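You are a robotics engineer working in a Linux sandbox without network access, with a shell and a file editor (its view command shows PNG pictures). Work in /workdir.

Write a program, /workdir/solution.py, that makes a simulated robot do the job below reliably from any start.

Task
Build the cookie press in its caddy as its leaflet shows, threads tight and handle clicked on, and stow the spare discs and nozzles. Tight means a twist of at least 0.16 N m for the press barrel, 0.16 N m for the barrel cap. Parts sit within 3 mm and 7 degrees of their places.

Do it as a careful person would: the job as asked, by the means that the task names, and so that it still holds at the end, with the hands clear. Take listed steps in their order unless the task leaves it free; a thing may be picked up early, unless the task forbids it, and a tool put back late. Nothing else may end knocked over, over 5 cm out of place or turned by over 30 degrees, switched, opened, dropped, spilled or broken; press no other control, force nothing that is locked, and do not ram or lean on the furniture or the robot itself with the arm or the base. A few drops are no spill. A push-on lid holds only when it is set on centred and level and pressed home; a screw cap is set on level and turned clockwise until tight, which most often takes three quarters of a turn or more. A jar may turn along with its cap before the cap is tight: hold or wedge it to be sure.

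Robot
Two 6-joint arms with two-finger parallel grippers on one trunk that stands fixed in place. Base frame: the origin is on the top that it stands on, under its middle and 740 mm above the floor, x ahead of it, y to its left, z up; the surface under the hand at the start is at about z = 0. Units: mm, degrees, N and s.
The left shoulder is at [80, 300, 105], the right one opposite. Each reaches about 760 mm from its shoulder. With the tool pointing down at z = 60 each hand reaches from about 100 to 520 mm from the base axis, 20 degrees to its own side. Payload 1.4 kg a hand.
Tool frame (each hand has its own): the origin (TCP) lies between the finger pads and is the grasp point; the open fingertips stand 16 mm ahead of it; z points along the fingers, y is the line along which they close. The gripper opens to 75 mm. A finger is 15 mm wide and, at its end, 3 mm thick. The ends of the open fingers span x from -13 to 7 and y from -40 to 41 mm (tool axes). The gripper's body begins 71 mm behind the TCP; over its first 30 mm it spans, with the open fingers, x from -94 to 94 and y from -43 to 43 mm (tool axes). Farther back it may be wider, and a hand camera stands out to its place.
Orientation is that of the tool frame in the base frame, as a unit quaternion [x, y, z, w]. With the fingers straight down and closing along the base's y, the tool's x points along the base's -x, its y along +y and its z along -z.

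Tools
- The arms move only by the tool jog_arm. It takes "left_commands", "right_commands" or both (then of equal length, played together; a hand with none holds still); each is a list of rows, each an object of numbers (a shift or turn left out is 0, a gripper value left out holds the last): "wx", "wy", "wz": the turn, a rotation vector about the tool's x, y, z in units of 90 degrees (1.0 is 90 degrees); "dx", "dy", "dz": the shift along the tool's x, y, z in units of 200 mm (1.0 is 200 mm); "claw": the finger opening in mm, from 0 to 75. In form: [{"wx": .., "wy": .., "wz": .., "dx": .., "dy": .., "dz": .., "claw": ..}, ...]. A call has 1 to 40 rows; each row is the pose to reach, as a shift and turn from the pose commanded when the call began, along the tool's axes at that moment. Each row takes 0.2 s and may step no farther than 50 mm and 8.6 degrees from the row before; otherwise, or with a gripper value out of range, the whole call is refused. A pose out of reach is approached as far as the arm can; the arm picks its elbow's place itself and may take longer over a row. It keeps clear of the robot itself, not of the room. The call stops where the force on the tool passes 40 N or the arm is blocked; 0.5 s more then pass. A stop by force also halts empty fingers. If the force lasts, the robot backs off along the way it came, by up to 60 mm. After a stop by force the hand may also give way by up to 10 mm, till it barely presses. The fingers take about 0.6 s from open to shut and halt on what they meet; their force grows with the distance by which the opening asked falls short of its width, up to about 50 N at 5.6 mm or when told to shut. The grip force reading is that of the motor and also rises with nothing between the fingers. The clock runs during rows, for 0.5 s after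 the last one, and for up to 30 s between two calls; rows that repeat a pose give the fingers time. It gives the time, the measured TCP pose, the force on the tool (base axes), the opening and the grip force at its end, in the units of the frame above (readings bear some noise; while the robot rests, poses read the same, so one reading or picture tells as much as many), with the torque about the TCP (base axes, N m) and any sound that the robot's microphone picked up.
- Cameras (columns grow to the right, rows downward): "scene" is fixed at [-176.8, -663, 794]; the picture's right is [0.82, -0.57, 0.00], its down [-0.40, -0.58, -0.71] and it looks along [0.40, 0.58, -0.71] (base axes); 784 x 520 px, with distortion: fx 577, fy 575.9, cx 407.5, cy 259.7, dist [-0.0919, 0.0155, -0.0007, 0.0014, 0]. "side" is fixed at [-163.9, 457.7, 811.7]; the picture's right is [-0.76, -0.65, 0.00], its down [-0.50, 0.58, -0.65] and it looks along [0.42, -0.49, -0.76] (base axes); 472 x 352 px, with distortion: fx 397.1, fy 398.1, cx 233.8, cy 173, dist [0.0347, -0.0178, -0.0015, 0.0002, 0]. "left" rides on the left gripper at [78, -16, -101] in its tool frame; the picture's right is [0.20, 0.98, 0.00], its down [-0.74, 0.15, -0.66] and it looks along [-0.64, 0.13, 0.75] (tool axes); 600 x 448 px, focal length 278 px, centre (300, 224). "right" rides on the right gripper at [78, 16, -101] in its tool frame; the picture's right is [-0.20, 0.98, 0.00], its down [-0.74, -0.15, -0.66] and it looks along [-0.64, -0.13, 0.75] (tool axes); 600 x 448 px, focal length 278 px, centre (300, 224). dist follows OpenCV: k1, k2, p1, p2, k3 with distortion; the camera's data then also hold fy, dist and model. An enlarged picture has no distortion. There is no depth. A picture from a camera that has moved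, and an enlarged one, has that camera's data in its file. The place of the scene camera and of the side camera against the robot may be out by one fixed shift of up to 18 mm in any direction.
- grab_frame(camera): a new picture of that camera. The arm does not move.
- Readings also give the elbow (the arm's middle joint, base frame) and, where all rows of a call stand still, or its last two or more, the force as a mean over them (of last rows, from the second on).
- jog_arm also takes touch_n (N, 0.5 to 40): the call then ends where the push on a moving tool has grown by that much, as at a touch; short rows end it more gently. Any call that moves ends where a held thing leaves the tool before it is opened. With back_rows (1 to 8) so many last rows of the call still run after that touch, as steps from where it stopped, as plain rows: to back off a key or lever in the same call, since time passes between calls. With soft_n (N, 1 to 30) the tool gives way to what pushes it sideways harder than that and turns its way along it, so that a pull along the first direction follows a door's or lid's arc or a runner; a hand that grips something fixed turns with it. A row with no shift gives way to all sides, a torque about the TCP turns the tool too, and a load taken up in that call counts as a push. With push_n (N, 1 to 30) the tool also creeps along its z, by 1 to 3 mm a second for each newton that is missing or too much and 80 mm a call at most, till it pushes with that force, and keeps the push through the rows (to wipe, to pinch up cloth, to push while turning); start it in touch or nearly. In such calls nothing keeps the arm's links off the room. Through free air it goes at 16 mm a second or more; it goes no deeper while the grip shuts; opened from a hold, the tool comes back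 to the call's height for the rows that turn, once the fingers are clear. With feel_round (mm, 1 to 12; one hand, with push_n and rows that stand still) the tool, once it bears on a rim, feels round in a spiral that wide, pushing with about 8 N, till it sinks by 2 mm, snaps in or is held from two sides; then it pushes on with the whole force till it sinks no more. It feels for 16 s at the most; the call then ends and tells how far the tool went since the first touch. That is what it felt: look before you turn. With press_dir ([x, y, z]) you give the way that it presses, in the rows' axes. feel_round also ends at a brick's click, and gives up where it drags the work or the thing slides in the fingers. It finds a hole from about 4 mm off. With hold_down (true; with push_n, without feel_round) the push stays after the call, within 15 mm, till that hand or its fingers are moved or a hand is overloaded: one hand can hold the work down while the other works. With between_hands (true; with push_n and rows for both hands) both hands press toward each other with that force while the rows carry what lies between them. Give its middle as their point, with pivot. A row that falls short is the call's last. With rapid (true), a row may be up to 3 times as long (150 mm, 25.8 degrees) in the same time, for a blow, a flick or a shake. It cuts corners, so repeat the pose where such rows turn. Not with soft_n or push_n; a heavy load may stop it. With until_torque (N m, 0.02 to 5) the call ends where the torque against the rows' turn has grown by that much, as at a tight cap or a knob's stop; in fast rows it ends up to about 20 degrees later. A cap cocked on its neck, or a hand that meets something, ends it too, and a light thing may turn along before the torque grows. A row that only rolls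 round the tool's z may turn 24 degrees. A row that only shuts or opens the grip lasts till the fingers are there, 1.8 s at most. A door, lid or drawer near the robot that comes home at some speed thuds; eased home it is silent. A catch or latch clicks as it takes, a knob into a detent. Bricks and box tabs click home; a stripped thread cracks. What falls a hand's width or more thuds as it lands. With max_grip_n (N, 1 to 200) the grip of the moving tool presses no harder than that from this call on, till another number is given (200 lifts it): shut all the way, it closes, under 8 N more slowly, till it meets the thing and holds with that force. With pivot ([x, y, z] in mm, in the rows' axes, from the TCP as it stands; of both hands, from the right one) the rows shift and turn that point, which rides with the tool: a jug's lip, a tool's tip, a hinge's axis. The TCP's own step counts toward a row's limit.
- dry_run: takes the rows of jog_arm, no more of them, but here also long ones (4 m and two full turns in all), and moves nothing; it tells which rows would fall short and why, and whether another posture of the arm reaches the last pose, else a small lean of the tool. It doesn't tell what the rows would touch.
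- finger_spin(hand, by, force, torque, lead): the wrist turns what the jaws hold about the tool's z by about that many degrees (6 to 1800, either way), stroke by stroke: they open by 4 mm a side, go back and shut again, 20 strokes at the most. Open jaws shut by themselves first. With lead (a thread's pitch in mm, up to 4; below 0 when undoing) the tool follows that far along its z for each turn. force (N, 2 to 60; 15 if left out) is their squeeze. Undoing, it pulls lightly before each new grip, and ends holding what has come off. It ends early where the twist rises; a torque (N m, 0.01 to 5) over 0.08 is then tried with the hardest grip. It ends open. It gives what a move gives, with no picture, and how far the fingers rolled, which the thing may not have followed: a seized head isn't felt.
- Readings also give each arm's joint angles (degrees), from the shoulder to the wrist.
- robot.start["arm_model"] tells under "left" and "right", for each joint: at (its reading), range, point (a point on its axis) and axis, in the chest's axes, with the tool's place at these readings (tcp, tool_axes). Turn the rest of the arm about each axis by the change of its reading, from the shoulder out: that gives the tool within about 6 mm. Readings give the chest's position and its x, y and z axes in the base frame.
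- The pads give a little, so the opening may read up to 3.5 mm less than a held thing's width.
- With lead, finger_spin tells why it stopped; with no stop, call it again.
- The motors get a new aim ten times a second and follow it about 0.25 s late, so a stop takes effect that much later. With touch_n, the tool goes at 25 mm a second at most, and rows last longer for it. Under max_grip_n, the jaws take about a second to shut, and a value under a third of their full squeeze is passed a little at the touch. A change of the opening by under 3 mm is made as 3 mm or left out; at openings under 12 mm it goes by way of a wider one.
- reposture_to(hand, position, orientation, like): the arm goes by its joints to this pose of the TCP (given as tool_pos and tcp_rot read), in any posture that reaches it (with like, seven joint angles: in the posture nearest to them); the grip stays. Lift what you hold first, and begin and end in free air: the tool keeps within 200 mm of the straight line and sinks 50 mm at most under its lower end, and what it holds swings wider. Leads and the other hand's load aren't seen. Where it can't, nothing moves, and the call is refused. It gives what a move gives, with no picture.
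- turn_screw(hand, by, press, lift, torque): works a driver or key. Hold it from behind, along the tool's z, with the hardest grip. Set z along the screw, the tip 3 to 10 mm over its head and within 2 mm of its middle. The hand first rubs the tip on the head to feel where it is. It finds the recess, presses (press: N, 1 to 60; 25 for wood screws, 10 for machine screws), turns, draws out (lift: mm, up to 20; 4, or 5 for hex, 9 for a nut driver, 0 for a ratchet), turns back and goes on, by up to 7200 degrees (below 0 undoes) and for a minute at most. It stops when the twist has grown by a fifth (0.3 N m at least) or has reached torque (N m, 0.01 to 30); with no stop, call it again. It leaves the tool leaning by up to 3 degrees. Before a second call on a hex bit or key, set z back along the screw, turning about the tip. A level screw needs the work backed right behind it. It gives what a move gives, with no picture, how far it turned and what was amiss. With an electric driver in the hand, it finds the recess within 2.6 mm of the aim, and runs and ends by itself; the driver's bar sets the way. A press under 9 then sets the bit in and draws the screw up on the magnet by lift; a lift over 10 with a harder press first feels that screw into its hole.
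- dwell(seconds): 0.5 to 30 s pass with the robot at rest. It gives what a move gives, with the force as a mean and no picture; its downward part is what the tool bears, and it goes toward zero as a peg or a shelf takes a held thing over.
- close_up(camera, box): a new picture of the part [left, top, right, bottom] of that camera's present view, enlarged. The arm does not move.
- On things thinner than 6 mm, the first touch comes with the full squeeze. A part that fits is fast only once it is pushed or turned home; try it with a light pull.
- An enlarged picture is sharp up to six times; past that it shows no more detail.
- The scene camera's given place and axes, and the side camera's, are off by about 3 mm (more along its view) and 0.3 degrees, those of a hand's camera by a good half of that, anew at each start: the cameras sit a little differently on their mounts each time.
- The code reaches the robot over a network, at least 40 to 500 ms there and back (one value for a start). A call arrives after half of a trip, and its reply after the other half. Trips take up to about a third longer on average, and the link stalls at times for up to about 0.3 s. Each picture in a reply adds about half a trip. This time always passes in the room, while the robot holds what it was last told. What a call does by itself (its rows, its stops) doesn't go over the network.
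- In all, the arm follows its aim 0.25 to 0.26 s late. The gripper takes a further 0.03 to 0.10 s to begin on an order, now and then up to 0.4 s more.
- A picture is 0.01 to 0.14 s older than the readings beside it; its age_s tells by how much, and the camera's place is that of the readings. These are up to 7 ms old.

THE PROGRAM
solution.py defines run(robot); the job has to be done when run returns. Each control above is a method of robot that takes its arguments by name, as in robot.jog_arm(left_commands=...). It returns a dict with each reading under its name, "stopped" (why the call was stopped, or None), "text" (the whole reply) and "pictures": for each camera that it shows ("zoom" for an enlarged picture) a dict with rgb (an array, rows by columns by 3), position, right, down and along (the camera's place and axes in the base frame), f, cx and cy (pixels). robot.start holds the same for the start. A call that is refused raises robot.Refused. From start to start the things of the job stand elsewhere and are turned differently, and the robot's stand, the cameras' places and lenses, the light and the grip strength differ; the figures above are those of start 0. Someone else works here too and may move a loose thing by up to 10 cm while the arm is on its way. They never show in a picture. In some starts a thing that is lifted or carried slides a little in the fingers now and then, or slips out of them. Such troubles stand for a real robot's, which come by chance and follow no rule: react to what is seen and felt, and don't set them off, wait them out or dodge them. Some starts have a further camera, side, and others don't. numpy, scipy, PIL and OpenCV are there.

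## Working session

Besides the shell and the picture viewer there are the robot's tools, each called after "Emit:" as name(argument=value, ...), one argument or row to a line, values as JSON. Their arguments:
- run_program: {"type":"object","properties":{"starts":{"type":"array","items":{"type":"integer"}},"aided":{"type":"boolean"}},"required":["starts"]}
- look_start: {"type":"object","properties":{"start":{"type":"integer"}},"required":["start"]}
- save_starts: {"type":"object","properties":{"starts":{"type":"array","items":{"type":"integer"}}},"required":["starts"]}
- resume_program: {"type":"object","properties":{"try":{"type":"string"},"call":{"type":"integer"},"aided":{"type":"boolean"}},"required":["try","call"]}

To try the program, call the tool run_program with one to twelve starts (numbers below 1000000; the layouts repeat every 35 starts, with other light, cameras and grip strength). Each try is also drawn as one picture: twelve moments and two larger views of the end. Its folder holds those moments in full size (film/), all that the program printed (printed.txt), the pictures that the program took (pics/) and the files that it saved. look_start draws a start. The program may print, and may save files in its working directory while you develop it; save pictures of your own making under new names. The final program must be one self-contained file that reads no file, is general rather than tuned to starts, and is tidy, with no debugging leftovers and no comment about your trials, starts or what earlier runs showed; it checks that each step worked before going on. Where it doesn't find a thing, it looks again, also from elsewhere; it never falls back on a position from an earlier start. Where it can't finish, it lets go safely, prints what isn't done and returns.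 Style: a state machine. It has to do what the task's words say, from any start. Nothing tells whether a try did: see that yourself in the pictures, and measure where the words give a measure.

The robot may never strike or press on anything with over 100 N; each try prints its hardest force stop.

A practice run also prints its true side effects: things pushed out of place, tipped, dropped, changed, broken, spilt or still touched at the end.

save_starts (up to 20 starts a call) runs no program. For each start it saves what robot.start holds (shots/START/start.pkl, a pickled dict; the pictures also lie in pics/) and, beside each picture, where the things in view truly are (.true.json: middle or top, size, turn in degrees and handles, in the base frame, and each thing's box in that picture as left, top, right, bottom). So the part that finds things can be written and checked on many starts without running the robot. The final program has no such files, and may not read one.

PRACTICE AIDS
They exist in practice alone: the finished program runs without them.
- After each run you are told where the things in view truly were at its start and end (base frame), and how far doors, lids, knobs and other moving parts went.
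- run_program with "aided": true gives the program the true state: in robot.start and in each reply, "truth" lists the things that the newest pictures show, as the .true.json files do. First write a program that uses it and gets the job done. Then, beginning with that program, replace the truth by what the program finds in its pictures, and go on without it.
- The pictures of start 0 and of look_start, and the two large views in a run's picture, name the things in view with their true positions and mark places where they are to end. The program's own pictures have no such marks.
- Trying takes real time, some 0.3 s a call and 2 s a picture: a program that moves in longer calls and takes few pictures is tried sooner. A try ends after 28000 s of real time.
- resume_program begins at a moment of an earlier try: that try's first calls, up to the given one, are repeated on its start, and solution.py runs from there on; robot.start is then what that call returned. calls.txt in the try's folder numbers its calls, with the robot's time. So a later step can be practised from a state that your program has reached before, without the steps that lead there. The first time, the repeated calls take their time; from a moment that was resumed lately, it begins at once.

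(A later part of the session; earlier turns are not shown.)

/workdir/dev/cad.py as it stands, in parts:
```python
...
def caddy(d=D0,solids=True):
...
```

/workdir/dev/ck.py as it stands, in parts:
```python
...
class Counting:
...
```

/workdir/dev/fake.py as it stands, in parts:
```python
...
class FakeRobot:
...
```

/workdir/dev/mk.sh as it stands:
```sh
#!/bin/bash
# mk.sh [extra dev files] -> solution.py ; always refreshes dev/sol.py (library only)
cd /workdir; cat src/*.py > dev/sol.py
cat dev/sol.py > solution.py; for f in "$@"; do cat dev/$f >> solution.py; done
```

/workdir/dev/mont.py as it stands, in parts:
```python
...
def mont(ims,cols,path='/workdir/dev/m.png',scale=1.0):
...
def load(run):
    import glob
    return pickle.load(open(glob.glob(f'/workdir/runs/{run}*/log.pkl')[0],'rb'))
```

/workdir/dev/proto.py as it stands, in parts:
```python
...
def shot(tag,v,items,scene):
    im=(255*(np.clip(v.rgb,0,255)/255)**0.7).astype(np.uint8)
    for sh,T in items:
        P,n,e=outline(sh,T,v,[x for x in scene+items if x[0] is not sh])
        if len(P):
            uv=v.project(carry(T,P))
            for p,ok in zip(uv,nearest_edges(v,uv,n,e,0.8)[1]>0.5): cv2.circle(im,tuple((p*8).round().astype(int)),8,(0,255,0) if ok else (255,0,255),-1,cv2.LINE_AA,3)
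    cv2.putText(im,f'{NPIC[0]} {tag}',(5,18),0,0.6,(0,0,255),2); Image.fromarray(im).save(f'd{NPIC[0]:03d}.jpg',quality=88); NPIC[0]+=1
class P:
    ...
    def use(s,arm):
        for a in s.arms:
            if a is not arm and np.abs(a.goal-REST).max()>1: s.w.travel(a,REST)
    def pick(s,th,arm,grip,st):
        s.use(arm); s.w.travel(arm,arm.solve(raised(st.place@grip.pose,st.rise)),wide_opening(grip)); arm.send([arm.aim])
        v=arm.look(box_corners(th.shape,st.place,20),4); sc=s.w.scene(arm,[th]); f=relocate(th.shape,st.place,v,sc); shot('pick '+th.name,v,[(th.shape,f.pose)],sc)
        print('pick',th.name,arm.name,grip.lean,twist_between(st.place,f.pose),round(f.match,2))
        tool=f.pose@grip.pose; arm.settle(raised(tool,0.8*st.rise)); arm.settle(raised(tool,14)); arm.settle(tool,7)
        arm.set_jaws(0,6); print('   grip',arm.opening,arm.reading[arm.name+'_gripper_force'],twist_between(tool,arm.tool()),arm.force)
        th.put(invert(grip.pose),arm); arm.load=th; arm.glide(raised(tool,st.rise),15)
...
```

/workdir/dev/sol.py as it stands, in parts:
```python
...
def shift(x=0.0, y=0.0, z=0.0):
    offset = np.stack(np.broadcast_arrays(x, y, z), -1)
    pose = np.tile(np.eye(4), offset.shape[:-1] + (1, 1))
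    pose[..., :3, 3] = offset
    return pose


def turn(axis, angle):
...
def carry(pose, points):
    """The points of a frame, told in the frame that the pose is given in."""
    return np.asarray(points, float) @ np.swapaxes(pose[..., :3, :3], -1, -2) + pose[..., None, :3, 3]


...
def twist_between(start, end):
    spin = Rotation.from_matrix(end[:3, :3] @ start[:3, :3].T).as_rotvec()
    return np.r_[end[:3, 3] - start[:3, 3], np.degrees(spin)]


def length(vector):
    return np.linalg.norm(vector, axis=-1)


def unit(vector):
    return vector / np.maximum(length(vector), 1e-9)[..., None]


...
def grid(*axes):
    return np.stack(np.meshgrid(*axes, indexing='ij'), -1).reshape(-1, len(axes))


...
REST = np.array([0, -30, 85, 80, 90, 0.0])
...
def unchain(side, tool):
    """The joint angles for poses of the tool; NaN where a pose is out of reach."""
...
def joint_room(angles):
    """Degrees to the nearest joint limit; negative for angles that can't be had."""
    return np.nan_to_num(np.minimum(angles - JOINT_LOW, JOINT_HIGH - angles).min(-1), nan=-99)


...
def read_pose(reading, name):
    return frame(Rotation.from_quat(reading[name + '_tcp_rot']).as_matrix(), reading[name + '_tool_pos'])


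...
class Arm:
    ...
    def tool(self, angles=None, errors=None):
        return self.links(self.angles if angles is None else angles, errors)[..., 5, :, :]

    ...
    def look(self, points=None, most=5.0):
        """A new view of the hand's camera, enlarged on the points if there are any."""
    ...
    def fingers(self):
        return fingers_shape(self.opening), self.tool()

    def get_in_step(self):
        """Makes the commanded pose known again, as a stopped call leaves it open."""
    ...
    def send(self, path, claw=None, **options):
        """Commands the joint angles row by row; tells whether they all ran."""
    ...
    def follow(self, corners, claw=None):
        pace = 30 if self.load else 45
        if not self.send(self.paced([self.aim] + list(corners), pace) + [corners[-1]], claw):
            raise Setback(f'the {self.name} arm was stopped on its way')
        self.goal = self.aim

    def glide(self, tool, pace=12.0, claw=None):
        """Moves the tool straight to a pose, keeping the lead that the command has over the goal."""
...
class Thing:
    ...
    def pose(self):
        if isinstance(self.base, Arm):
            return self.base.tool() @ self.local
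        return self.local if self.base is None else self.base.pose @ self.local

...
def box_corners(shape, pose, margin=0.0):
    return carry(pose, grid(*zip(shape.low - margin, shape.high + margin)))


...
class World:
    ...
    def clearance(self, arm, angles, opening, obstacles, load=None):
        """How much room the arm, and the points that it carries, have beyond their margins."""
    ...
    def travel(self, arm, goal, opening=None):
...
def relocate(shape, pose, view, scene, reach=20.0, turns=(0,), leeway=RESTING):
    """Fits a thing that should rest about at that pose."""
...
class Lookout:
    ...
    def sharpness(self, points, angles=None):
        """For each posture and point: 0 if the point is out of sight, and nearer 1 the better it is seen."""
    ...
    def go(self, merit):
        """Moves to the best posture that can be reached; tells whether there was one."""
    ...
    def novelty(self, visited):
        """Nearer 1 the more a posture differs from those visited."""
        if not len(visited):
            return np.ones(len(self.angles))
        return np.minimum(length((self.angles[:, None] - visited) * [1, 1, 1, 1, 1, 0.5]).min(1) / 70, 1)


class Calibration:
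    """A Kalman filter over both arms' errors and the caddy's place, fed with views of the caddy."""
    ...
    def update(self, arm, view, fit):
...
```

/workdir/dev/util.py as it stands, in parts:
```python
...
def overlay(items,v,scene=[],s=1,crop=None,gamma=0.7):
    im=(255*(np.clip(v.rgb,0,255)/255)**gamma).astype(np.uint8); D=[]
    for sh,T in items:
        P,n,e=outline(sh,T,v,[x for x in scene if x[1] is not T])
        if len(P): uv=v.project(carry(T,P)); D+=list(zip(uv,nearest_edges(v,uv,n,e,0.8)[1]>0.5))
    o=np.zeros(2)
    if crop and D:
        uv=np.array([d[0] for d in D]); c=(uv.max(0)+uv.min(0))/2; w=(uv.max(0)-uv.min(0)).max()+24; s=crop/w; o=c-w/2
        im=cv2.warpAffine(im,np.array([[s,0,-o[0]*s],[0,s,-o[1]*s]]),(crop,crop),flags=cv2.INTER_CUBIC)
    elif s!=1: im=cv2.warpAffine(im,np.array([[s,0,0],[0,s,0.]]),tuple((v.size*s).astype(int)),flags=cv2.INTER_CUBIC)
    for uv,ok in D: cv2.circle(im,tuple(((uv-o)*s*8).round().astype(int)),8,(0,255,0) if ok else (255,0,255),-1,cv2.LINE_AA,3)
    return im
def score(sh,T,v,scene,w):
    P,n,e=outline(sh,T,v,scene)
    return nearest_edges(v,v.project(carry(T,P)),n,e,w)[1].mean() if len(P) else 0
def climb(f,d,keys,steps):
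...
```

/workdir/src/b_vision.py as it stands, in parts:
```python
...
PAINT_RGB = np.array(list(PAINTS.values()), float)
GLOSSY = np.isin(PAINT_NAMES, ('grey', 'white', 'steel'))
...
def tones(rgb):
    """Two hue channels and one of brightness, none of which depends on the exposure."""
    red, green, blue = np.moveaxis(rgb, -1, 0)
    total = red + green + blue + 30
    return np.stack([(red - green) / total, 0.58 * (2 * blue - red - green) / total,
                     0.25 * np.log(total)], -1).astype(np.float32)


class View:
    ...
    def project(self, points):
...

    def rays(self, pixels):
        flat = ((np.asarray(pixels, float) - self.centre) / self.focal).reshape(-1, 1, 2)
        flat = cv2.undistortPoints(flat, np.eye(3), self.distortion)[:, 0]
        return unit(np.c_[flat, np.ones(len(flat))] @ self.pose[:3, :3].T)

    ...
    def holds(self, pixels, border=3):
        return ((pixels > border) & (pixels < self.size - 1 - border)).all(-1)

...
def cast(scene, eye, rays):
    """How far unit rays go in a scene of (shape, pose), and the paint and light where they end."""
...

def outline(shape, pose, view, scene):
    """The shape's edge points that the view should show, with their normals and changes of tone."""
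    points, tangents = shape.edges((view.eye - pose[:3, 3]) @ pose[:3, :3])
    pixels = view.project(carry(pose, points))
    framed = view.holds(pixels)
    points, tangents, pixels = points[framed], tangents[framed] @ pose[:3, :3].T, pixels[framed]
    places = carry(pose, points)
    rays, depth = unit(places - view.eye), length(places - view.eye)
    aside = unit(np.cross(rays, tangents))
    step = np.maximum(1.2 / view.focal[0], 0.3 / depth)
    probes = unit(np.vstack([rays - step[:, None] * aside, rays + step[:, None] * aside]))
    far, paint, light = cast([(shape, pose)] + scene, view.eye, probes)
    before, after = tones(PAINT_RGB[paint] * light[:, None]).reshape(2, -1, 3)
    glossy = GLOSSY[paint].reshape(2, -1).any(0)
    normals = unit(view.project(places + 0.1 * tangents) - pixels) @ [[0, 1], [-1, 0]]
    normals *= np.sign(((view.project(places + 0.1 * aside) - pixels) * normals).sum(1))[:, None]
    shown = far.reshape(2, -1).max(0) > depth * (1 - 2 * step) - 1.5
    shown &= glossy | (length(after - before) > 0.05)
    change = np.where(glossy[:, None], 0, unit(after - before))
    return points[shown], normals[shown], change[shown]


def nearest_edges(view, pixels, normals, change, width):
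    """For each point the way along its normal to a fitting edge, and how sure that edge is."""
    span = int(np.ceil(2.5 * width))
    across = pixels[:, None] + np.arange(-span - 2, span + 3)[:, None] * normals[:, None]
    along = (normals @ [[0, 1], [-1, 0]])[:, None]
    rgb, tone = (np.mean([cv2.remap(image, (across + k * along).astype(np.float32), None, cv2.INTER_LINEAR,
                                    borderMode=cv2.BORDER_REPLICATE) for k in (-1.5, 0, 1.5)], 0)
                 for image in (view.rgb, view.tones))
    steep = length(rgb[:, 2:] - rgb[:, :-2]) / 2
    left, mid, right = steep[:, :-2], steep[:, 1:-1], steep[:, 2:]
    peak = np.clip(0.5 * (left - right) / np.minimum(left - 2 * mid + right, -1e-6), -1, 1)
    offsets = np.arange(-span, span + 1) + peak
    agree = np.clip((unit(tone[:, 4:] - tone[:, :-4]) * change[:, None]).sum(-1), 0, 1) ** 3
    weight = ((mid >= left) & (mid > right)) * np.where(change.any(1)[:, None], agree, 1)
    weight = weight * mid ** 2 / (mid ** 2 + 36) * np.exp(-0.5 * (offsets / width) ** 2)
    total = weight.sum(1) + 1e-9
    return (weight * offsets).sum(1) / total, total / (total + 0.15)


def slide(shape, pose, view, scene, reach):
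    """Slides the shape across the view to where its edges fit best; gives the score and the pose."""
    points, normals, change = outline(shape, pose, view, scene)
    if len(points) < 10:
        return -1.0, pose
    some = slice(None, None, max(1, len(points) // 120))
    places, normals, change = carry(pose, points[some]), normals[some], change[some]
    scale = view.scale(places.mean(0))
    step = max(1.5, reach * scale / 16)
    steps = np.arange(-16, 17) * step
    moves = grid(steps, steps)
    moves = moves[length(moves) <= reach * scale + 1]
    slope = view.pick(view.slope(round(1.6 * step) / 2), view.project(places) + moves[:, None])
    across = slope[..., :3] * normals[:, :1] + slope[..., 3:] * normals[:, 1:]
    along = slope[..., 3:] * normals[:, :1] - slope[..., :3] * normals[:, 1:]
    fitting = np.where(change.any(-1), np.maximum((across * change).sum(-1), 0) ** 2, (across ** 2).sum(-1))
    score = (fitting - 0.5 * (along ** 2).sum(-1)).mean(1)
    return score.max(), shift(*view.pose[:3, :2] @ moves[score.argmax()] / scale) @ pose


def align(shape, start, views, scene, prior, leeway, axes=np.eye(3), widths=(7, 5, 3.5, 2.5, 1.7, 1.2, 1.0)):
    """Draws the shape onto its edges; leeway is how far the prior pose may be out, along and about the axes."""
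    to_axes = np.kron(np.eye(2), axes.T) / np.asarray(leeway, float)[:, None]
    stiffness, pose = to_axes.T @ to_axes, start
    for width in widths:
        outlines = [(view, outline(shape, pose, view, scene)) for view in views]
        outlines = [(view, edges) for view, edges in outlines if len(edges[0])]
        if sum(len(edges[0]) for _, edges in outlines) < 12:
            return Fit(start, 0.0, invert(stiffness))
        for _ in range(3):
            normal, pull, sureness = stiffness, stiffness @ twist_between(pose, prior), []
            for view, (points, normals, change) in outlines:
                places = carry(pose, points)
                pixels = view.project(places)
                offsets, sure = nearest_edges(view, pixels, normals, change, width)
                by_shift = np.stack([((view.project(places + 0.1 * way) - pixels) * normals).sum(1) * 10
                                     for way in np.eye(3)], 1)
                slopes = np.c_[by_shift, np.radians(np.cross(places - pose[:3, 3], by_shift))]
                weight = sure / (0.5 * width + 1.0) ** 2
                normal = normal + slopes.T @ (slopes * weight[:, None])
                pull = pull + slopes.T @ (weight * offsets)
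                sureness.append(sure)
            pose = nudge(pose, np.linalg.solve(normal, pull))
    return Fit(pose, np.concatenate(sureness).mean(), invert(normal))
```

```bash
cd /workdir
python - <<'EOF'
p='src/b_vision.py'; s=open(p).read()
a=s.index('def outline('); b=s.index('def nearest_edges')
s=s[:a]+'''def outline(shape, pose, view, scene, border=3):
    """The shape's edge points that the view should show, with their tangents and the changes of tone across them."""
    points, tangents = shape.edges((view.eye - pose[:3, 3]) @ pose[:3, :3])
    framed = view.holds(view.project(carry(pose, points)), border)
    points, tangents = points[framed], tangents[framed]
    sights = carry(pose, points) - view.eye
    rays, depth = unit(sights), length(sights)
    step = np.maximum(1.2 / view.focal[0], 0.3 / depth)
    aside = step[:, None] * unit(np.cross(rays, tangents @ pose[:3, :3].T))
    far, paint, light = cast([(shape, pose)] + scene, view.eye, unit(np.vstack([rays - aside, rays + aside])))
    before, after = tones(PAINT_RGB[paint] * light[:, None]).reshape(2, -1, 3)
    glossy = GLOSSY[paint].reshape(2, -1).any(0)
    shown = far.reshape(2, -1).max(0) > depth * (1 - 2 * step) - 1.5
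    shown &= glossy | (length(after - before) > 0.05)
    return points[shown], tangents[shown], np.where(glossy[:, None], 0, unit(after - before))[shown]


def thinned(edges, count):
    some = np.unique(np.linspace(0, len(edges[0]) - 1, count).astype(int))
    return [column[some] for column in edges]


def edge_scores(view, blur, pixels, normals, change):
    """How well the picture's slopes agree with edges at these pixels."""
    slope = view.pick(view.slope(blur), pixels)
    across = slope[..., :3] * normals[..., :1] + slope[..., 3:] * normals[..., 1:]
    along = slope[..., 3:] * normals[..., :1] - slope[..., :3] * normals[..., 1:]
    fitting = np.where(change.any(-1), np.maximum((across * change).sum(-1), 0) ** 2, (across ** 2).sum(-1))
    return fitting - 0.5 * (along ** 2).sum(-1)


'''+s[b:]
a=s.index('def slide('); b=s.index('def align(')
s=s[:a]+'''def slide(shape, pose, view, scene, reach):
    """Slides the shape across the view to where its edges fit best; gives the score and the pose."""
    edges = outline(shape, pose, view, scene)
    if len(edges[0]) < 10:
        return -1.0, pose
    points, tangents, change = thinned(edges, 140)
    pixels, normals = view.trace(pose, points, tangents)
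    scale = view.scale(carry(pose, points).mean(0))
    step = max(1.5, reach * scale / 16)
    steps = np.arange(-16, 17) * step
    moves = grid(steps, steps)
    moves = moves[length(moves) <= reach * scale + 1]
    score = edge_scores(view, round(1.6 * step) / 2, pixels + moves[:, None], normals, change).mean(1)
    return score.max(), shift(*view.pose[:3, :2] @ moves[score.argmax()] / scale) @ pose


'''+s[b:]
s=s.replace('''            for view, (points, normals, change) in outlines:
                places = carry(pose, points)
                pixels = view.project(places)
''','''            for view, (points, tangents, change) in outlines:
                places = carry(pose, points)
                pixels, normals = view.trace(pose, points, tangents)
''')
s=s.replace('''    def rays(self, pixels):''','''    def trace(self, pose, points, tangents):
        """Where the points of an edge lie in the picture, and the edge's normals there."""
        pixels = self.project(carry(pose, points))
        return pixels, unit(self.project(carry(pose, points + 0.1 * tangents)) - pixels) @ [[0, 1], [-1, 0]]

    def rays(self, pixels):''')
open(p,'w').write(s)
for p in ('dev/proto.py','dev/util.py'):
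    s=open(p).read()
    s=s.replace("            uv=v.project(carry(T,P))\n","            uv,n=v.trace(T,P,n)\n").replace("if len(P): uv=v.project(carry(T,P));","if len(P): uv,n=v.trace(T,P,n);").replace("nearest_edges(v,v.project(carry(T,P)),n,e,w)","nearest_edges(v,*v.trace(T,P,n),e,w)")
    open(p,'w').write(s)
EOF
cat > dev/x8.py <<'EOF'
def run(robot):
    robot=Counting(robot); s=P(robot); log=dict(truth=robot.start['truth'],first=[],stops=[])
    def grab(a):
        v=a.look(); return dict(pic=robot.last['pictures'][a.name],pose=v.pose,arm=a.name,angles=[b.angles for b in s.arms],truth=robot.last['truth'])
    for a in s.arms:
        a.get_in_step(); T=a.tool(); a.glide(shift(z=140-T[2,3])@T,30); a.glide(shift(min(T[0,3],370),T[1,3],290)@turn(Y,140),30); a.follow([REST],75)
    places=grid(np.arange(-20,660,40.),np.arange(-880,660,40.),[0.])
    for a in s.arms[::-1]:
        L=s.look[a]; L.go(L.sharpness(places)@np.exp(-0.5*(length((places[:,:2]-[290,-100])/[120,300]))**2)); log['first'].append(grab(a)); s.w.travel(a,REST)
    cal=Calibration(s.arms,s.caddy); pts=carry(s.caddy.pose,grid(np.linspace(-140,140,6),[-45,45],[14]))
    for a in s.arms:
        seen=[]
        for k in range(5):
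            L=s.look[a]; ok=L.go(L.sharpness(pts).mean(1)*L.novelty(seen)); seen.append(a.angles)
            v=a.look(box_corners(s.caddy.shape,s.caddy.pose,45 if k==0 else 15)); sc=[a.fingers()]
            f=relocate(s.caddy.shape,s.caddy.pose,v,sc,45 if k<2 else 15,range(-8,9,2) if k<2 else(0,),(15,15,15,4,4,5))
            print('cal',a.name,a.angles.round(),twist_between(s.caddy.pose,f.pose),round(f.match,2),f.match>0.5 and cal.update(a,v,f))
        s.w.travel(a,REST)
    cy=s.caddy.pose[1,3]; places=np.vstack([places,places[places[:,0]>380]+[0,0,170]])
    weight=np.exp(-(np.abs(places[:,1]-cy)/560)**4)*np.where(places[:,2]>0,0.5,1); seen=np.zeros(len(places)); sharp={a:s.look[a].sharpness(places) for a in s.arms}
    for k in range(8):
        gain={a:np.maximum(np.minimum(sharp[a],0.6)-seen,0)@weight for a in s.arms}; a=max(s.arms,key=lambda a:gain[a].max()); s.use(a)
        ok=s.look[a].go(gain[a]); stop=[grab(a)]; seen=np.maximum(seen,s.look[a].sharpness(places,a.angles[None])[0]); print(k,a.name,a.angles,gain[a].max(),ok,(weight*(seen>0.35)).sum()/weight.sum())
        q=a.goal
        for d in ([7,0,0,0,0,0],[0,-5,0,2,0,0]):
            for sg in(1,-1):
                g=q+sg*np.array(d)
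                if joint_room(g)>0 and s.w.clearance(a,g[None],75,[])[0]>0: a.follow([g]); a.send([a.aim]); stop.append(grab(a)); break
        log['stops'].append(stop)
    log.update(errors=[a.errors for a in s.arms],lens=[a.lens for a in s.arms],caddy=s.caddy.pose); pickle.dump(log,open('log.pkl','wb'))
EOF
dev/mk.sh ck.py proto.py x8.py
```

```text
(no output)
```

Emit:
run_program(
  starts=[0,1,6,8,19,27],
  aided=true,
)

```text
start 0: the program ran to its end; ended at 227 s after 126 calls; force stops 0; side effects: none; picture: runs/020_start0/film.png
truly, at the start (base frame, mm): cookie press caddy middle [308.0, -163.0, 14.0], turned -109.0 degrees; six-sided foot ring middle [147.0, -150.0, 14.0], turned 30.0 degrees; red pattern disc middle [348.0, 79.0, 18.0], turned -73.0 degrees; green pattern disc middle [448.0, 77.0, 26.0], turned -73.0 degrees; blue pattern disc middle [387.0, 121.0, 26.0], turned -73.0 degrees; yellow pattern disc middle [405.0, 63.0, 26.0], turned -73.0 degrees; purple pattern disc middle [430.0, 134.0, 26.0], turned -73.0 degrees; plunger middle [250.0, -516.0, 80.0], turned -49.0 degrees; icing nozzle middle [172.0, 332.0, 20.0], turned 110.0 degrees; icing nozzle middle [151.0, 86.0, 20.0], turned 4.0 degrees; icing nozzle middle [125.0, 173.0, 20.0], turned 139.0 degrees; icing nozzle middle [482.0, 266.0, 20.0], turned 84.0 degrees; press barrel middle [211.0, -401.0, 25.0], turned -179.0 degrees; barrel cap middle [427.0, -373.0, 9.0], turned -73.0 degrees; plunger handle middle [438.0, -264.0, 14.0], turned 179.0 degrees; drilled rail middle [350.0, 390.0, 12.0], turned 0.0 degrees
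truly, at the end (base frame, mm): cookie press caddy middle [308.0, -163.0, 14.0], turned -109.0 degrees; six-sided foot ring middle [147.0, -150.0, 14.0], turned 30.0 degrees; red pattern disc middle [348.0, 79.0, 18.0], turned -73.0 degrees; green pattern disc middle [448.0, 77.0, 26.0], turned -73.0 degrees; blue pattern disc middle [387.0, 121.0, 26.0], turned -73.0 degrees; yellow pattern disc middle [405.0, 63.0, 26.0], turned -73.0 degrees; purple pattern disc middle [430.0, 134.0, 26.0], turned -73.0 degrees; plunger middle [250.0, -516.0, 80.0], turned -49.0 degrees; icing nozzle middle [172.0, 332.0, 20.0], turned 110.0 degrees; icing nozzle middle [151.0, 86.0, 20.0], turned 4.0 degrees; icing nozzle middle [125.0, 173.0, 20.0], turned 139.0 degrees; icing nozzle middle [482.0, 266.0, 20.0], turned 84.0 degrees; press barrel middle [211.0, -401.0, 25.0], turned -179.0 degrees; barrel cap middle [427.0, -373.0, 9.0], turned -73.0 degrees; plunger handle middle [438.0, -264.0, 14.0], turned 179.0 degrees; square post middle [370.0, 470.0, 93.0], turned -90.0 degrees
cal left [ 43.  -4.  93.  44.  86. -67.] [  6.1 -27.9  27.4  -3.8  -3.9   1.1] 0.67 True
cal left [ 75.  24.  48.  79. 105.  31.] [-2.3  1.6 -0.6  0.  -0.5  0.1] 0.8 True
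cal left [46. 21. 58. 73. 47. 14.] [ 2.   4.  -1.2  0.4  0.1 -0. ] 0.75 True
cal left [ 91.   1.  91.  58. 133. -67.] [ 3.1  0.5  0.  -0.2 -0.2  0.2] 0.7 True
cal left [56. -7. 94. 56. 71. 95.] [ 0.3  0.6 -0.6 -0.2  0.2  0. ] 0.72 True
cal right [39.  3. 77. 79. 89. 78.] [ 5.6  9.3  0.9  1.6  0.1 -2.3] 0.69 True
cal right [ 55. -20. 105.  82. 120. -74.] [-1.4 -2.7 -2.2 -0.   0.5 -0.3] 0.64 True
cal right [ 12. -33. 119.  42.  84. 104.] [ 1.2 -0.6  1.1 -0.2 -0.6  0.2] 0.7 True
cal right [ 65. -35. 109.  64. 111.  85.] [ 1.  -1.6 -0.8 -0.1  0.   0.2] 0.8 True
cal right [-33. -14. 100.  67.  42.  84.] [ 1.7 -0.2  0.5  0.3 -0.2 -0.2] 0.61 True
0 left [  46.4   -2.3   66.5   79.8   88.  -102.1] 126.92035992750108 True 0.4085157476892255
1 right [29.4 -9.6 80.4 58.1 49.3 98.2] 60.91946486883323 True 0.648160382324428
2 left [ 54.7  32.7  50.6  54.9  43.6 105.4] 42.45357910487504 True 0.8285674397978207
3 right [-60.2 -22.3 107.3  62.2  41.8 102.7] 20.234259202110202 True 0.8814085971233189
4 left [14.8 -1.9 87.5 80.3 53.1 89.7] 16.143100503694193 True 0.923716983015795
5 left [19.2  1.5 74.5 82.8 92.2 98.8] 11.465381446373739 True 0.9395249148889727
6 right [-74.1 -11.7  93.6  71.8 108.7 -92.4] 8.555381470279354 True 0.9640401881934696
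7 right [-14.2  23.   55.1  72.9  43.3  90.4] 6.088640805389039 True 0.9777949155038732

start 1: the program ran to its end; ended at 255 s after 126 calls; force stops 0; side effects: none; picture: runs/020_start1/film.png
truly, at the start (base frame, mm): cookie press caddy middle [283.0, -197.0, 14.0], turned -89.0 degrees; six-sided foot ring middle [348.0, -412.0, 14.0], turned -57.0 degrees; red pattern disc middle [325.0, 65.0, 18.0], turned -100.0 degrees; green pattern disc middle [413.0, 18.0, 26.0], turned -100.0 degrees; blue pattern disc middle [379.0, 85.0, 26.0], turned -100.0 degrees; yellow pattern disc middle [369.0, 25.0, 26.0], turned -100.0 degrees; purple pattern disc middle [424.0, 77.0, 26.0], turned -100.0 degrees; plunger middle [332.0, -618.0, 80.0], turned -138.0 degrees; icing nozzle middle [111.0, -139.0, 20.0], turned 158.0 degrees; icing nozzle middle [385.0, 193.0, 20.0], turned 92.0 degrees; icing nozzle middle [220.0, 58.0, 20.0], turned 77.0 degrees; icing nozzle middle [183.0, -290.0, 20.0], turned 129.0 degrees; press barrel middle [417.0, -209.0, 25.0], turned 6.0 degrees; barrel cap middle [143.0, -381.0, 9.0], turned -32.0 degrees; plunger handle middle [207.0, -591.0, 14.0], turned -153.0 degrees; square post middle [370.0, 370.0, 93.0], turned -90.0 degrees
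truly, at the end (base frame, mm): cookie press caddy middle [283.0, -197.0, 14.0], turned -89.0 degrees; six-sided foot ring middle [348.0, -412.0, 14.0], turned -57.0 degrees; red pattern disc middle [325.0, 65.0, 18.0], turned -100.0 degrees; green pattern disc middle [413.0, 18.0, 26.0], turned -100.0 degrees; blue pattern disc middle [379.0, 85.0, 26.0], turned -100.0 degrees; yellow pattern disc middle [369.0, 25.0, 26.0], turned -100.0 degrees; purple pattern disc middle [424.0, 77.0, 26.0], turned -100.0 degrees; plunger middle [332.0, -618.0, 80.0], turned -138.0 degrees; icing nozzle middle [111.0, -139.0, 20.0], turned 158.0 degrees; icing nozzle middle [385.0, 193.0, 20.0], turned 92.0 degrees; icing nozzle middle [220.0, 58.0, 20.0], turned 77.0 degrees; icing nozzle middle [183.0, -290.0, 20.0], turned 129.0 degrees; press barrel middle [417.0, -209.0, 25.0], turned 6.0 degrees; barrel cap middle [143.0, -381.0, 9.0], turned -32.0 degrees; plunger handle middle [207.0, -591.0, 14.0], turned -153.0 degrees; square post middle [370.0, 370.0, 93.0], turned -90.0 degrees
cal left [44. 27. 55. 72. 43. 43.] [-7.6  1.4  4.6 -0.2  0.8  1. ] 0.71 True
cal left [ 73. -10.  98.  43.  88.  58.] [-2.7 -1.2  1.7 -0.7  0.5  0.1] 0.81 True
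cal left [ 58.  -3.  78.  79.  86. -92.] [ 3.4 -0.3  0.6  0.  -0.1  0.3] 0.76 True
cal left [ 80.  24.  49.  73. 110.  80.] [ 0.2 -0.3 -0.2 -0.  -0.2 -0.1] 0.82 True
cal left [ 32.  -3.  99.  60.  42. 102.] [ 2.2  0.2 -1.6 -0.1 -0.3  0.2] 0.7 True
cal right [ 18. -17. 100.  79.  75. 106.] [11.8 -1.9  7.9 -1.2 -2.3  3.9] 0.62 True
cal right [ 65. -35. 109.  65. 111.  85.] [ 0.5  0.7 -0.4 -0.9 -0.8 -0.2] 0.77 True
cal right [ 52.  16.  58.  81. 114.  94.] [ 1.  -2.8 -1.2 -0.3 -0.7 -0.5] 0.7 True
cal right [ 67. -25. 106.  73. 132. -49.] [-2.2  1.3  0.6 -0.9 -0.1 -0.3] 0.7 True
cal right [-55. -35. 110.  79.  52.  86.] [ 0.9 -2.3 -0.7  0.8 -0.5 -0.1] 0.69 True
0 left [ 25.8 -14.2  90.8  61.3  40.2  95.2] 126.87218188863596 True 0.46577256683342283
1 right [13.2 -3.7 88.6 73.4 44.3 92.6] 59.37941293539631 True 0.664403839076524
2 left [ 79.9   6.4  70.9  59.  107.9 -89.6] 40.904532362576674 True 0.7527154923957171
3 right [-60.4 -22.3 107.   63.   41.9 102. ] 26.28981813938469 True 0.8400204731174586
4 right [ 60.7  21.1  53.7  71.5  81.7 -29.2] 18.795254200900033 True 0.8955215682202795
5 right [-38.6 -31.1 101.7  75.6 106.4  91.6] 13.184319887033126 True 0.9395222683265141
6 left [  2.9  -1.9  72.9  79.3  71.4 -15.1] 7.262005276810637 True 0.9604461511238362
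7 right [16.4 12.2 67.5 58.9 90.4 86.3] 5.390351748416043 True 0.9713161826143781

start 6: the program ran to its end; ended at 199 s after 126 calls; force stops 0; side effects: none; picture: runs/020_start6/film.png
truly, at the start (base frame, mm): cookie press caddy middle [337.0, -72.0, 14.0], turned 17.0 degrees; six-sided foot ring middle [267.0, -498.0, 14.0], turned -97.0 degrees; red pattern disc middle [338.0, 190.0, 18.0], turned -88.0 degrees; green pattern disc middle [434.0, 162.0, 26.0], turned -88.0 degrees; blue pattern disc middle [387.0, 220.0, 26.0], turned -88.0 degrees; yellow pattern disc middle [389.0, 160.0, 26.0], turned -88.0 degrees; purple pattern disc middle [432.0, 222.0, 26.0], turned -88.0 degrees; plunger middle [431.0, -233.0, 80.0], turned -56.0 degrees; icing nozzle middle [411.0, 52.0, 20.0], turned -19.0 degrees; icing nozzle middle [291.0, 95.0, 20.0], turned -46.0 degrees; icing nozzle middle [615.0, 175.0, 20.0], turned -92.0 degrees; icing nozzle middle [114.0, -1.0, 20.0], turned 167.0 degrees; press barrel middle [179.0, -232.0, 25.0], turned 121.0 degrees; barrel cap middle [529.0, -371.0, 9.0], turned 146.0 degrees; plunger handle middle [192.0, -415.0, 14.0], turned 119.0 degrees; disc drainer middle [383.0, 192.0, 10.0], turned -88.0 degrees
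truly, at the end (base frame, mm): cookie press caddy middle [337.0, -72.0, 14.0], turned 17.0 degrees; six-sided foot ring middle [267.0, -498.0, 14.0], turned -97.0 degrees; red pattern disc middle [338.0, 190.0, 18.0], turned -88.0 degrees; green pattern disc middle [434.0, 162.0, 26.0], turned -88.0 degrees; blue pattern disc middle [387.0, 220.0, 26.0], turned -88.0 degrees; yellow pattern disc middle [389.0, 160.0, 26.0], turned -88.0 degrees; purple pattern disc middle [432.0, 222.0, 26.0], turned -88.0 degrees; plunger middle [431.0, -233.0, 80.0], turned -56.0 degrees; icing nozzle middle [411.0, 52.0, 20.0], turned -19.0 degrees; icing nozzle middle [291.0, 95.0, 20.0], turned -46.0 degrees; icing nozzle middle [615.0, 175.0, 20.0], turned -92.0 degrees; icing nozzle middle [114.0, -1.0, 20.0], turned 167.0 degrees; press barrel middle [179.0, -232.0, 25.0], turned 121.0 degrees; barrel cap middle [529.0, -371.0, 9.0], turned 146.0 degrees; plunger handle middle [192.0, -415.0, 14.0], turned 119.0 degrees; square post middle [370.0, 520.0, 93.0], turned -90.0 degrees
cal left [ 46.  24.  53.  73.  84. 108.] [ 2.  30.2 -5.6  4.2 -0.5 -4.4] 0.63 True
cal left [ 57. -18.  97.  71. 109. -25.] [-10.7  -0.5  -9.2   2.    0.5   0.1] 0.79 True
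cal left [ 28. -22. 115.  43.  42.  36.] [ 2.   0.4  0.6 -0.  -0.3  0.4] 0.78 True
cal left [ 71. -32. 113.  59. 100. 101.] [ 6.2 -0.4 -4.4 -0.2 -1.1  0.4] 0.76 True
cal left [ 27.  20.  56.  77.  81. -54.] [ 1.   0.4  0.8 -0.3 -0.   0.2] 0.8 True
cal right [39.  2. 77. 79. 89. 77.] [-5.8 12.   6.   0.5 -1.7  0.8] 0.66 True
cal right [ 39. -11.  90.  72.  98. -67.] [ 0.8 -2.2  0.1 -0.6 -0.1 -0.2] 0.73 True
cal right [  3. -41. 109.  73.  66.  74.] [ 0.3 -1.4 -2.7 -0.1  0.3 -0.3] 0.7 True
cal right [ 70. -45. 124.  40.  99.  65.] [ 0.2 -0.   0.3 -0.1 -0.   0.2] 0.75 True
cal right [ 85.  -2.  82.  82. 136. 108.] [-0.2  0.7  0.7  0.1 -0.1  0.2] 0.79 True
0 left [ 14.3 -24.4  94.1  77.6  43.1 101.1] 118.53398251112765 True 0.4677574048929458
1 right [29.6 -9.5 80.3 58.  49.2 98.1] 73.23306697184759 True 0.7536990193588827
2 right [ -2.  -11.5  70.2  79.7  96.1  93.9] 40.81037421180365 True 0.8722709975437009
3 left [65.1 11.3 81.7 58.2 44.6 94. ] 18.563145798798335 True 0.9245748260428918
4 right [ 81.   12.   66.8  64.6  70.  102.8] 16.8988682901981 True 0.9703789645848223
5 left [17.4 -5.1 81.4 81.3 74.3 16.8] 11.241869814601 True 0.9761405589133139
6 right [-41.   -0.   96.9  58.2  43.5 106.6] 5.992179198883931 True 0.9767175419042192
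7 right [-27.1 -15.9  96.1  78.6 128.6 -99.6] 5.494727354079183 True 0.9819211785716467

start 8: the program ran to its end; ended at 206 s after 123 calls; force stops 0; side effects: none; picture: runs/020_start8/film.png
truly, at the start (base frame, mm): cookie press caddy middle [280.0, -318.0, 14.0], turned 169.0 degrees; six-sided foot ring middle [562.0, -645.0, 14.0], turned -40.0 degrees; red pattern disc middle [283.0, -57.0, 18.0], turned -91.0 degrees; green pattern disc middle [378.0, -90.0, 26.0], turned -91.0 degrees; blue pattern disc middle [334.0, -29.0, 26.0], turned -91.0 degrees; yellow pattern disc middle [333.0, -89.0, 26.0], turned -91.0 degrees; purple pattern disc middle [379.0, -30.0, 26.0], turned -91.0 degrees; plunger middle [282.0, -639.0, 80.0], turned -81.0 degrees; icing nozzle middle [195.0, -91.0, 20.0], turned -51.0 degrees; icing nozzle middle [56.0, -100.0, 20.0], turned 2.0 degrees; icing nozzle middle [158.0, 126.0, 20.0], turned -118.0 degrees; icing nozzle middle [210.0, 32.0, 20.0], turned -74.0 degrees; press barrel middle [101.0, -514.0, 25.0], turned 120.0 degrees; barrel cap middle [375.0, -530.0, 9.0], turned -123.0 degrees; plunger handle middle [294.0, -476.0, 14.0], turned -91.0 degrees; square post middle [370.0, 270.0, 93.0], turned -90.0 degrees
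truly, at the end (base frame, mm): cookie press caddy middle [280.0, -318.0, 14.0], turned 169.0 degrees; six-sided foot ring middle [562.0, -645.0, 14.0], turned -40.0 degrees; red pattern disc middle [283.0, -57.0, 18.0], turned -91.0 degrees; green pattern disc middle [378.0, -90.0, 26.0], turned -91.0 degrees; blue pattern disc middle [334.0, -29.0, 26.0], turned -91.0 degrees; yellow pattern disc middle [333.0, -89.0, 26.0], turned -91.0 degrees; purple pattern disc middle [379.0, -30.0, 26.0], turned -91.0 degrees; plunger middle [282.0, -639.0, 80.0], turned -81.0 degrees; icing nozzle middle [195.0, -91.0, 20.0], turned -51.0 degrees; icing nozzle middle [56.0, -100.0, 20.0], turned 2.0 degrees; icing nozzle middle [158.0, 126.0, 20.0], turned -118.0 degrees; icing nozzle middle [210.0, 32.0, 20.0], turned -74.0 degrees; press barrel middle [101.0, -514.0, 25.0], turned 120.0 degrees; barrel cap middle [375.0, -530.0, 9.0], turned -123.0 degrees; plunger handle middle [294.0, -476.0, 14.0], turned -91.0 degrees; square post middle [370.0, 270.0, 93.0], turned -90.0 degrees
cal left [ 78.  25.  51.  70. 114. -21.] [ -9.3 -17.4  18.8  -2.   -1.1  -0.4] 0.78 True
cal left [44. 27. 55. 71. 44. 43.] [ 5.9  1.3  1.9 -0.4 -0.3  0.3] 0.76 True
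cal left [ 69. -11. 100.  37.  84. 104.] [-3.6 -1.6 -0.2 -0.1  0.  -0.3] 0.76 True
cal left [ 51.  -5.  89.  44.  79. -74.] [ 1.3  1.2 -1.8  0.2  0.1  0. ] 0.74 True
cal left [106. -25. 108.  44. 136. -99.] [ 0.9 -2.5 -1.  -0.2 -0.4  0.2] 0.75 True
cal right [-40. -14.  92.  72.  68. 102.] [ 6.7 -6.1  3.8 -1.1 -2.4 -1.4] 0.59 True
cal right [-19. -35.  97.  80.  86. -93.] [ 1.5 -3.7 -1.7 -0.9  0.7  0.1] 0.71 True
cal right [ 10. -28. 100.  72.  97.  90.] [ 3.4  0.6  0.9 -0.9 -0.2  0.2] 0.66 True
cal right [ 27.  -5.  91.  75. 123. -74.] [ 1.4  0.3  0.3 -0.5 -0.2  0.1] 0.6 True
cal right [-102.   -7.   94.   82.   45.   89.] [-0.4  0.   0.4  0.3 -1.  -0.2] 0.75 True
0 left [  46.6   -2.3   66.5   80.2   88.5 -102.3] 130.9713646191148 True 0.4050938371073761
1 left [ 54.8  32.1  51.9  53.8  44.1 105.9] 56.67365590521911 True 0.6600077721774962
2 left [ 23.3 -34.2  91.6  82.2  71.2 103.9] 37.12816105804591 True 0.7997941473904264
3 right [-51.3  -1.4  81.   59.5  66.1 108.6] 24.283818423912262 True 0.8622495807902397
4 right [ -50.9  -24.1  112.8   73.   133.4 -105.7] 14.837667519931616 True 0.9212761410054379
5 right [29.9  9.1 68.4 71.1 91.3 29.3] 12.160425186396214 True 0.9469281693506911
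6 right [ 48.  -17.1  97.1  68.2  47.7  95.3] 7.670318001857449 True 0.9750273975749723
7 right [-41.  -11.8  92.3  82.1  42.5  80.8] 4.886114653051433 True 0.9920396535332379

start 19: the program crashed; ended at 2 s after 2 calls; force stops 0; side effects: none; picture: runs/020_start19/film.png
truly, at the start (base frame, mm): cookie press caddy middle [333.0, 199.0, 14.0], turned -87.0 degrees; six-sided foot ring middle [240.0, -226.0, 14.0], turned -133.0 degrees; red pattern disc middle [327.0, 482.0, 18.0], turned -89.0 degrees; green pattern disc middle [422.0, 452.0, 26.0], turned -89.0 degrees; blue pattern disc middle [376.0, 511.0, 26.0], turned -89.0 degrees; yellow pattern disc middle [377.0, 451.0, 26.0], turned -89.0 degrees; purple pattern disc middle [421.0, 512.0, 26.0], turned -89.0 degrees; plunger middle [220.0, -69.0, 80.0], turned -96.0 degrees; icing nozzle middle [257.0, 585.0, 20.0], turned 88.0 degrees; icing nozzle middle [73.0, 521.0, 20.0], turned 124.0 degrees; icing nozzle middle [157.0, 305.0, 20.0], turned 116.0 degrees; icing nozzle middle [169.0, 214.0, 20.0], turned -156.0 degrees; press barrel middle [163.0, 91.0, 25.0], turned 163.0 degrees; barrel cap middle [380.0, -143.0, 9.0], turned 134.0 degrees; plunger handle middle [515.0, -59.0, 14.0], turned -33.0 degrees; screw knob middle [230.0, 770.0, 14.0], turned -90.0 degrees
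truly, at the end (base frame, mm): cookie press caddy middle [333.0, 199.0, 14.0], turned -87.0 degrees; six-sided foot ring middle [240.0, -226.0, 14.0], turned -133.0 degrees; red pattern disc middle [327.0, 482.0, 18.0], turned -89.0 degrees; green pattern disc middle [422.0, 452.0, 26.0], turned -89.0 degrees; blue pattern disc middle [376.0, 511.0, 26.0], turned -89.0 degrees; yellow pattern disc middle [377.0, 451.0, 26.0], turned -89.0 degrees; purple pattern disc middle [421.0, 512.0, 26.0], turned -89.0 degrees; plunger middle [220.0, -69.0, 80.0], turned -96.0 degrees; icing nozzle middle [257.0, 585.0, 20.0], turned 88.0 degrees; icing nozzle middle [73.0, 521.0, 20.0], turned 124.0 degrees; icing nozzle middle [157.0, 305.0, 20.0], turned 116.0 degrees; icing nozzle middle [169.0, 214.0, 20.0], turned -156.0 degrees; press barrel middle [163.0, 91.0, 25.0], turned 163.0 degrees; barrel cap middle [380.0, -143.0, 9.0], turned 134.0 degrees; plunger handle middle [515.0, -59.0, 14.0], turned -33.0 degrees; screw knob middle [230.0, 770.0, 14.0], turned -90.0 degrees
Traceback (most recent call last):
  File "solution.py", line 1301, in run
    a.get_in_step(); T=a.tool(); a.glide(shift(z=140-T[2,3])@T,30); a.glide(shift(min(T[0,3],370),T[1,3],290)@turn(Y,140),30); a.follow([REST],75)
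                                                                    ~~~~~~~^^^^^^^^^^^^^^^^^^^^^^^^^^^^^^^^^^^^^^^^^^^^^^^^^^
  File "solution.py", line 744, in glide
    raise Setback(f'the {self.name} arm cannot reach there')
<run_path>.Setback: the left arm cannot reach there

start 27: the program ran to its end; ended at 218 s after 123 calls; force stops 0; side effects: none; picture: runs/020_start27/film.png
truly, at the start (base frame, mm): cookie press caddy middle [304.0, -513.0, 14.0], turned -85.0 degrees; six-sided foot ring middle [109.0, -835.0, 14.0], turned -91.0 degrees; red pattern disc middle [213.0, -232.0, 18.0], turned -109.0 degrees; green pattern disc middle [292.0, -293.0, 26.0], turned -109.0 degrees; blue pattern disc middle [269.0, -222.0, 26.0], turned -109.0 degrees; yellow pattern disc middle [250.0, -278.0, 26.0], turned -109.0 degrees; purple pattern disc middle [312.0, -236.0, 26.0], turned -109.0 degrees; plunger middle [503.0, -798.0, 80.0], turned 14.0 degrees; icing nozzle middle [386.0, -202.0, 20.0], turned 171.0 degrees; icing nozzle middle [426.0, -182.0, 20.0], turned -6.0 degrees; icing nozzle middle [441.0, -298.0, 20.0], turned 148.0 degrees; icing nozzle middle [163.0, -471.0, 20.0], turned 164.0 degrees; press barrel middle [93.0, -585.0, 25.0], turned 115.0 degrees; barrel cap middle [426.0, -492.0, 9.0], turned -26.0 degrees; plunger handle middle [410.0, -611.0, 14.0], turned -56.0 degrees; slate base middle [330.0, 300.0, 20.0], turned -90.0 degrees
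truly, at the end (base frame, mm): cookie press caddy middle [304.0, -513.0, 14.0], turned -85.0 degrees; six-sided foot ring middle [109.0, -835.0, 14.0], turned -91.0 degrees; red pattern disc middle [213.0, -232.0, 18.0], turned -109.0 degrees; green pattern disc middle [292.0, -293.0, 26.0], turned -109.0 degrees; blue pattern disc middle [269.0, -222.0, 26.0], turned -109.0 degrees; yellow pattern disc middle [250.0, -278.0, 26.0], turned -109.0 degrees; purple pattern disc middle [312.0, -236.0, 26.0], turned -109.0 degrees; plunger middle [503.0, -798.0, 80.0], turned 14.0 degrees; icing nozzle middle [386.0, -202.0, 20.0], turned 171.0 degrees; icing nozzle middle [426.0, -182.0, 20.0], turned -6.0 degrees; icing nozzle middle [441.0, -298.0, 20.0], turned 148.0 degrees; icing nozzle middle [163.0, -471.0, 20.0], turned 164.0 degrees; press barrel middle [93.0, -585.0, 25.0], turned 115.0 degrees; barrel cap middle [426.0, -492.0, 9.0], turned -26.0 degrees; plunger handle middle [410.0, -611.0, 14.0], turned -56.0 degrees; disc drainer middle [255.0, -247.0, 10.0], turned -109.0 degrees
cal left [44. 17. 65. 66. 50. 59.] [-5.6  5.2  6.9 -0.4  4.4  2.8] 0.73 True
cal left [ 51.  22.  50.  43.  70. -75.] [-11.7  -6.6   9.1  -0.9   0.9  -0.4] 0.73 True
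cal left [ 89.   5.  59.  82. 109. -90.] [ 2.3 -0.5 -0.8 -0.2 -0.2  0.1] 0.78 True
cal left [ 93.   7.  70.  56. 111.  87.] [ 2.6  1.5 -1.9  0.1  0.1  0.1] 0.79 True
cal left [106. -25. 109.  44. 137. -99.] [-1.3 -1.7  0.4 -0.1 -0.2 -0.2] 0.72 True
cal right [-60. -19. 110.  53.  69. 108.] [-11.4 -19.6   3.8  -2.4   0.5  -0.3] 0.62 True
cal right [-5. -4. 77. 81. 89. 36.] [ 1.7 -0.9  2.9 -0.7 -0.4  0.4] 0.75 True
cal right [-38. -12.  82.  74. 109. -86.] [ 1.4 -1.7  0.2 -0.  -0.3 -0.1] 0.71 True
cal right [  9. -40. 108.  65. 129.  97.] [ 0.4 -1.8 -0.4 -0.1  0.   0.1] 0.73 True
cal right [-104.  -38.  117.   70.   49.   83.] [-0.8 -1.2 -0.9  0.1 -0.  -0.2] 0.73 True
0 left [  46.8   -2.5   66.4   80.2   88.4 -101.7] 116.47788729210995 True 0.401182726684625
1 right [-39.6 -13.5  93.3  73.5  92.9  79.9] 61.01118522305863 True 0.6846106195053244
2 right [-38.8 -26.2 103.2  71.4  43.9 108.8] 31.017519740221704 True 0.8105491185386192
3 left [64.7 11.4 80.6 59.1 44.5 93.4] 17.989018655349337 True 0.8833874442329411
4 right [-71.7  32.6  47.8  60.9  43.3 100. ] 13.880313315268511 True 0.938372964118116
5 right [-71.3   4.   64.9  80.7  97.4  57.8] 7.879953213803827 True 0.9567630742641894
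6 right [12.9 -3.5 88.7 73.5 43.8 92. ] 7.804044569969554 True 0.9825596559728382
7 right [-12.1  -4.3  89.3  69.2  61.3  64.4] 4.0675329645958875 True 0.9875187767579428
```

```bash
cd /workdir/dev; python - <<'EOF'
from fake import *
for n in range(35):
    r=FakeRobot(n).start
    out=[]
    for h,sd in(('left',1),('right',-1)):
        q=unchain(sd,read_pose(r,h)); out.append((q.round().astype(int).tolist(),np.round(r[h+'_tool_pos']).astype(int).tolist()))
    if n<3 or any(abs(o[0][0])>3 or abs(o[0][1]-25)>5 or abs(o[1][2]-110)>25 for o in out): print(n,out)
L=pickle.load(open('/workdir/runs/020_start1/log.pkl','rb'))
mont([s[0]['pic']['rgb'] for s in L['stops']]+[L['first'][0]['pic']['rgb']],3,scale=0.85)
EOF
```

```text
0 [([0, 25, 79, 76, 90, 0], [400, 296, 102]), ([0, 27, 73, 82, 90, 1], [399, -296, 119])]
1 [([0, 26, 76, 79, 90, 0], [398, 296, 112]), ([0, 27, 73, 82, 90, -1], [399, -296, 119])]
2 [([0, 26, 77, 78, 90, 0], [398, 296, 109]), ([0, 26, 74, 81, 90, 1], [400, -297, 116])]
4 [([0, 26, 75, 81, 90, 0], [398, 297, 118]), ([0, 5, 100, 76, 90, 0], [307, -297, 125])]
8 [([0, 4, 101, 75, 90, 0], [310, 296, 124]), ([0, 27, 73, 82, 90, 0], [399, -296, 119])]
19 [([-62, 21, 82, 75, 91, -62], [188, 631, 111]), ([0, 26, 74, 81, 90, 0], [399, -296, 119])]
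```

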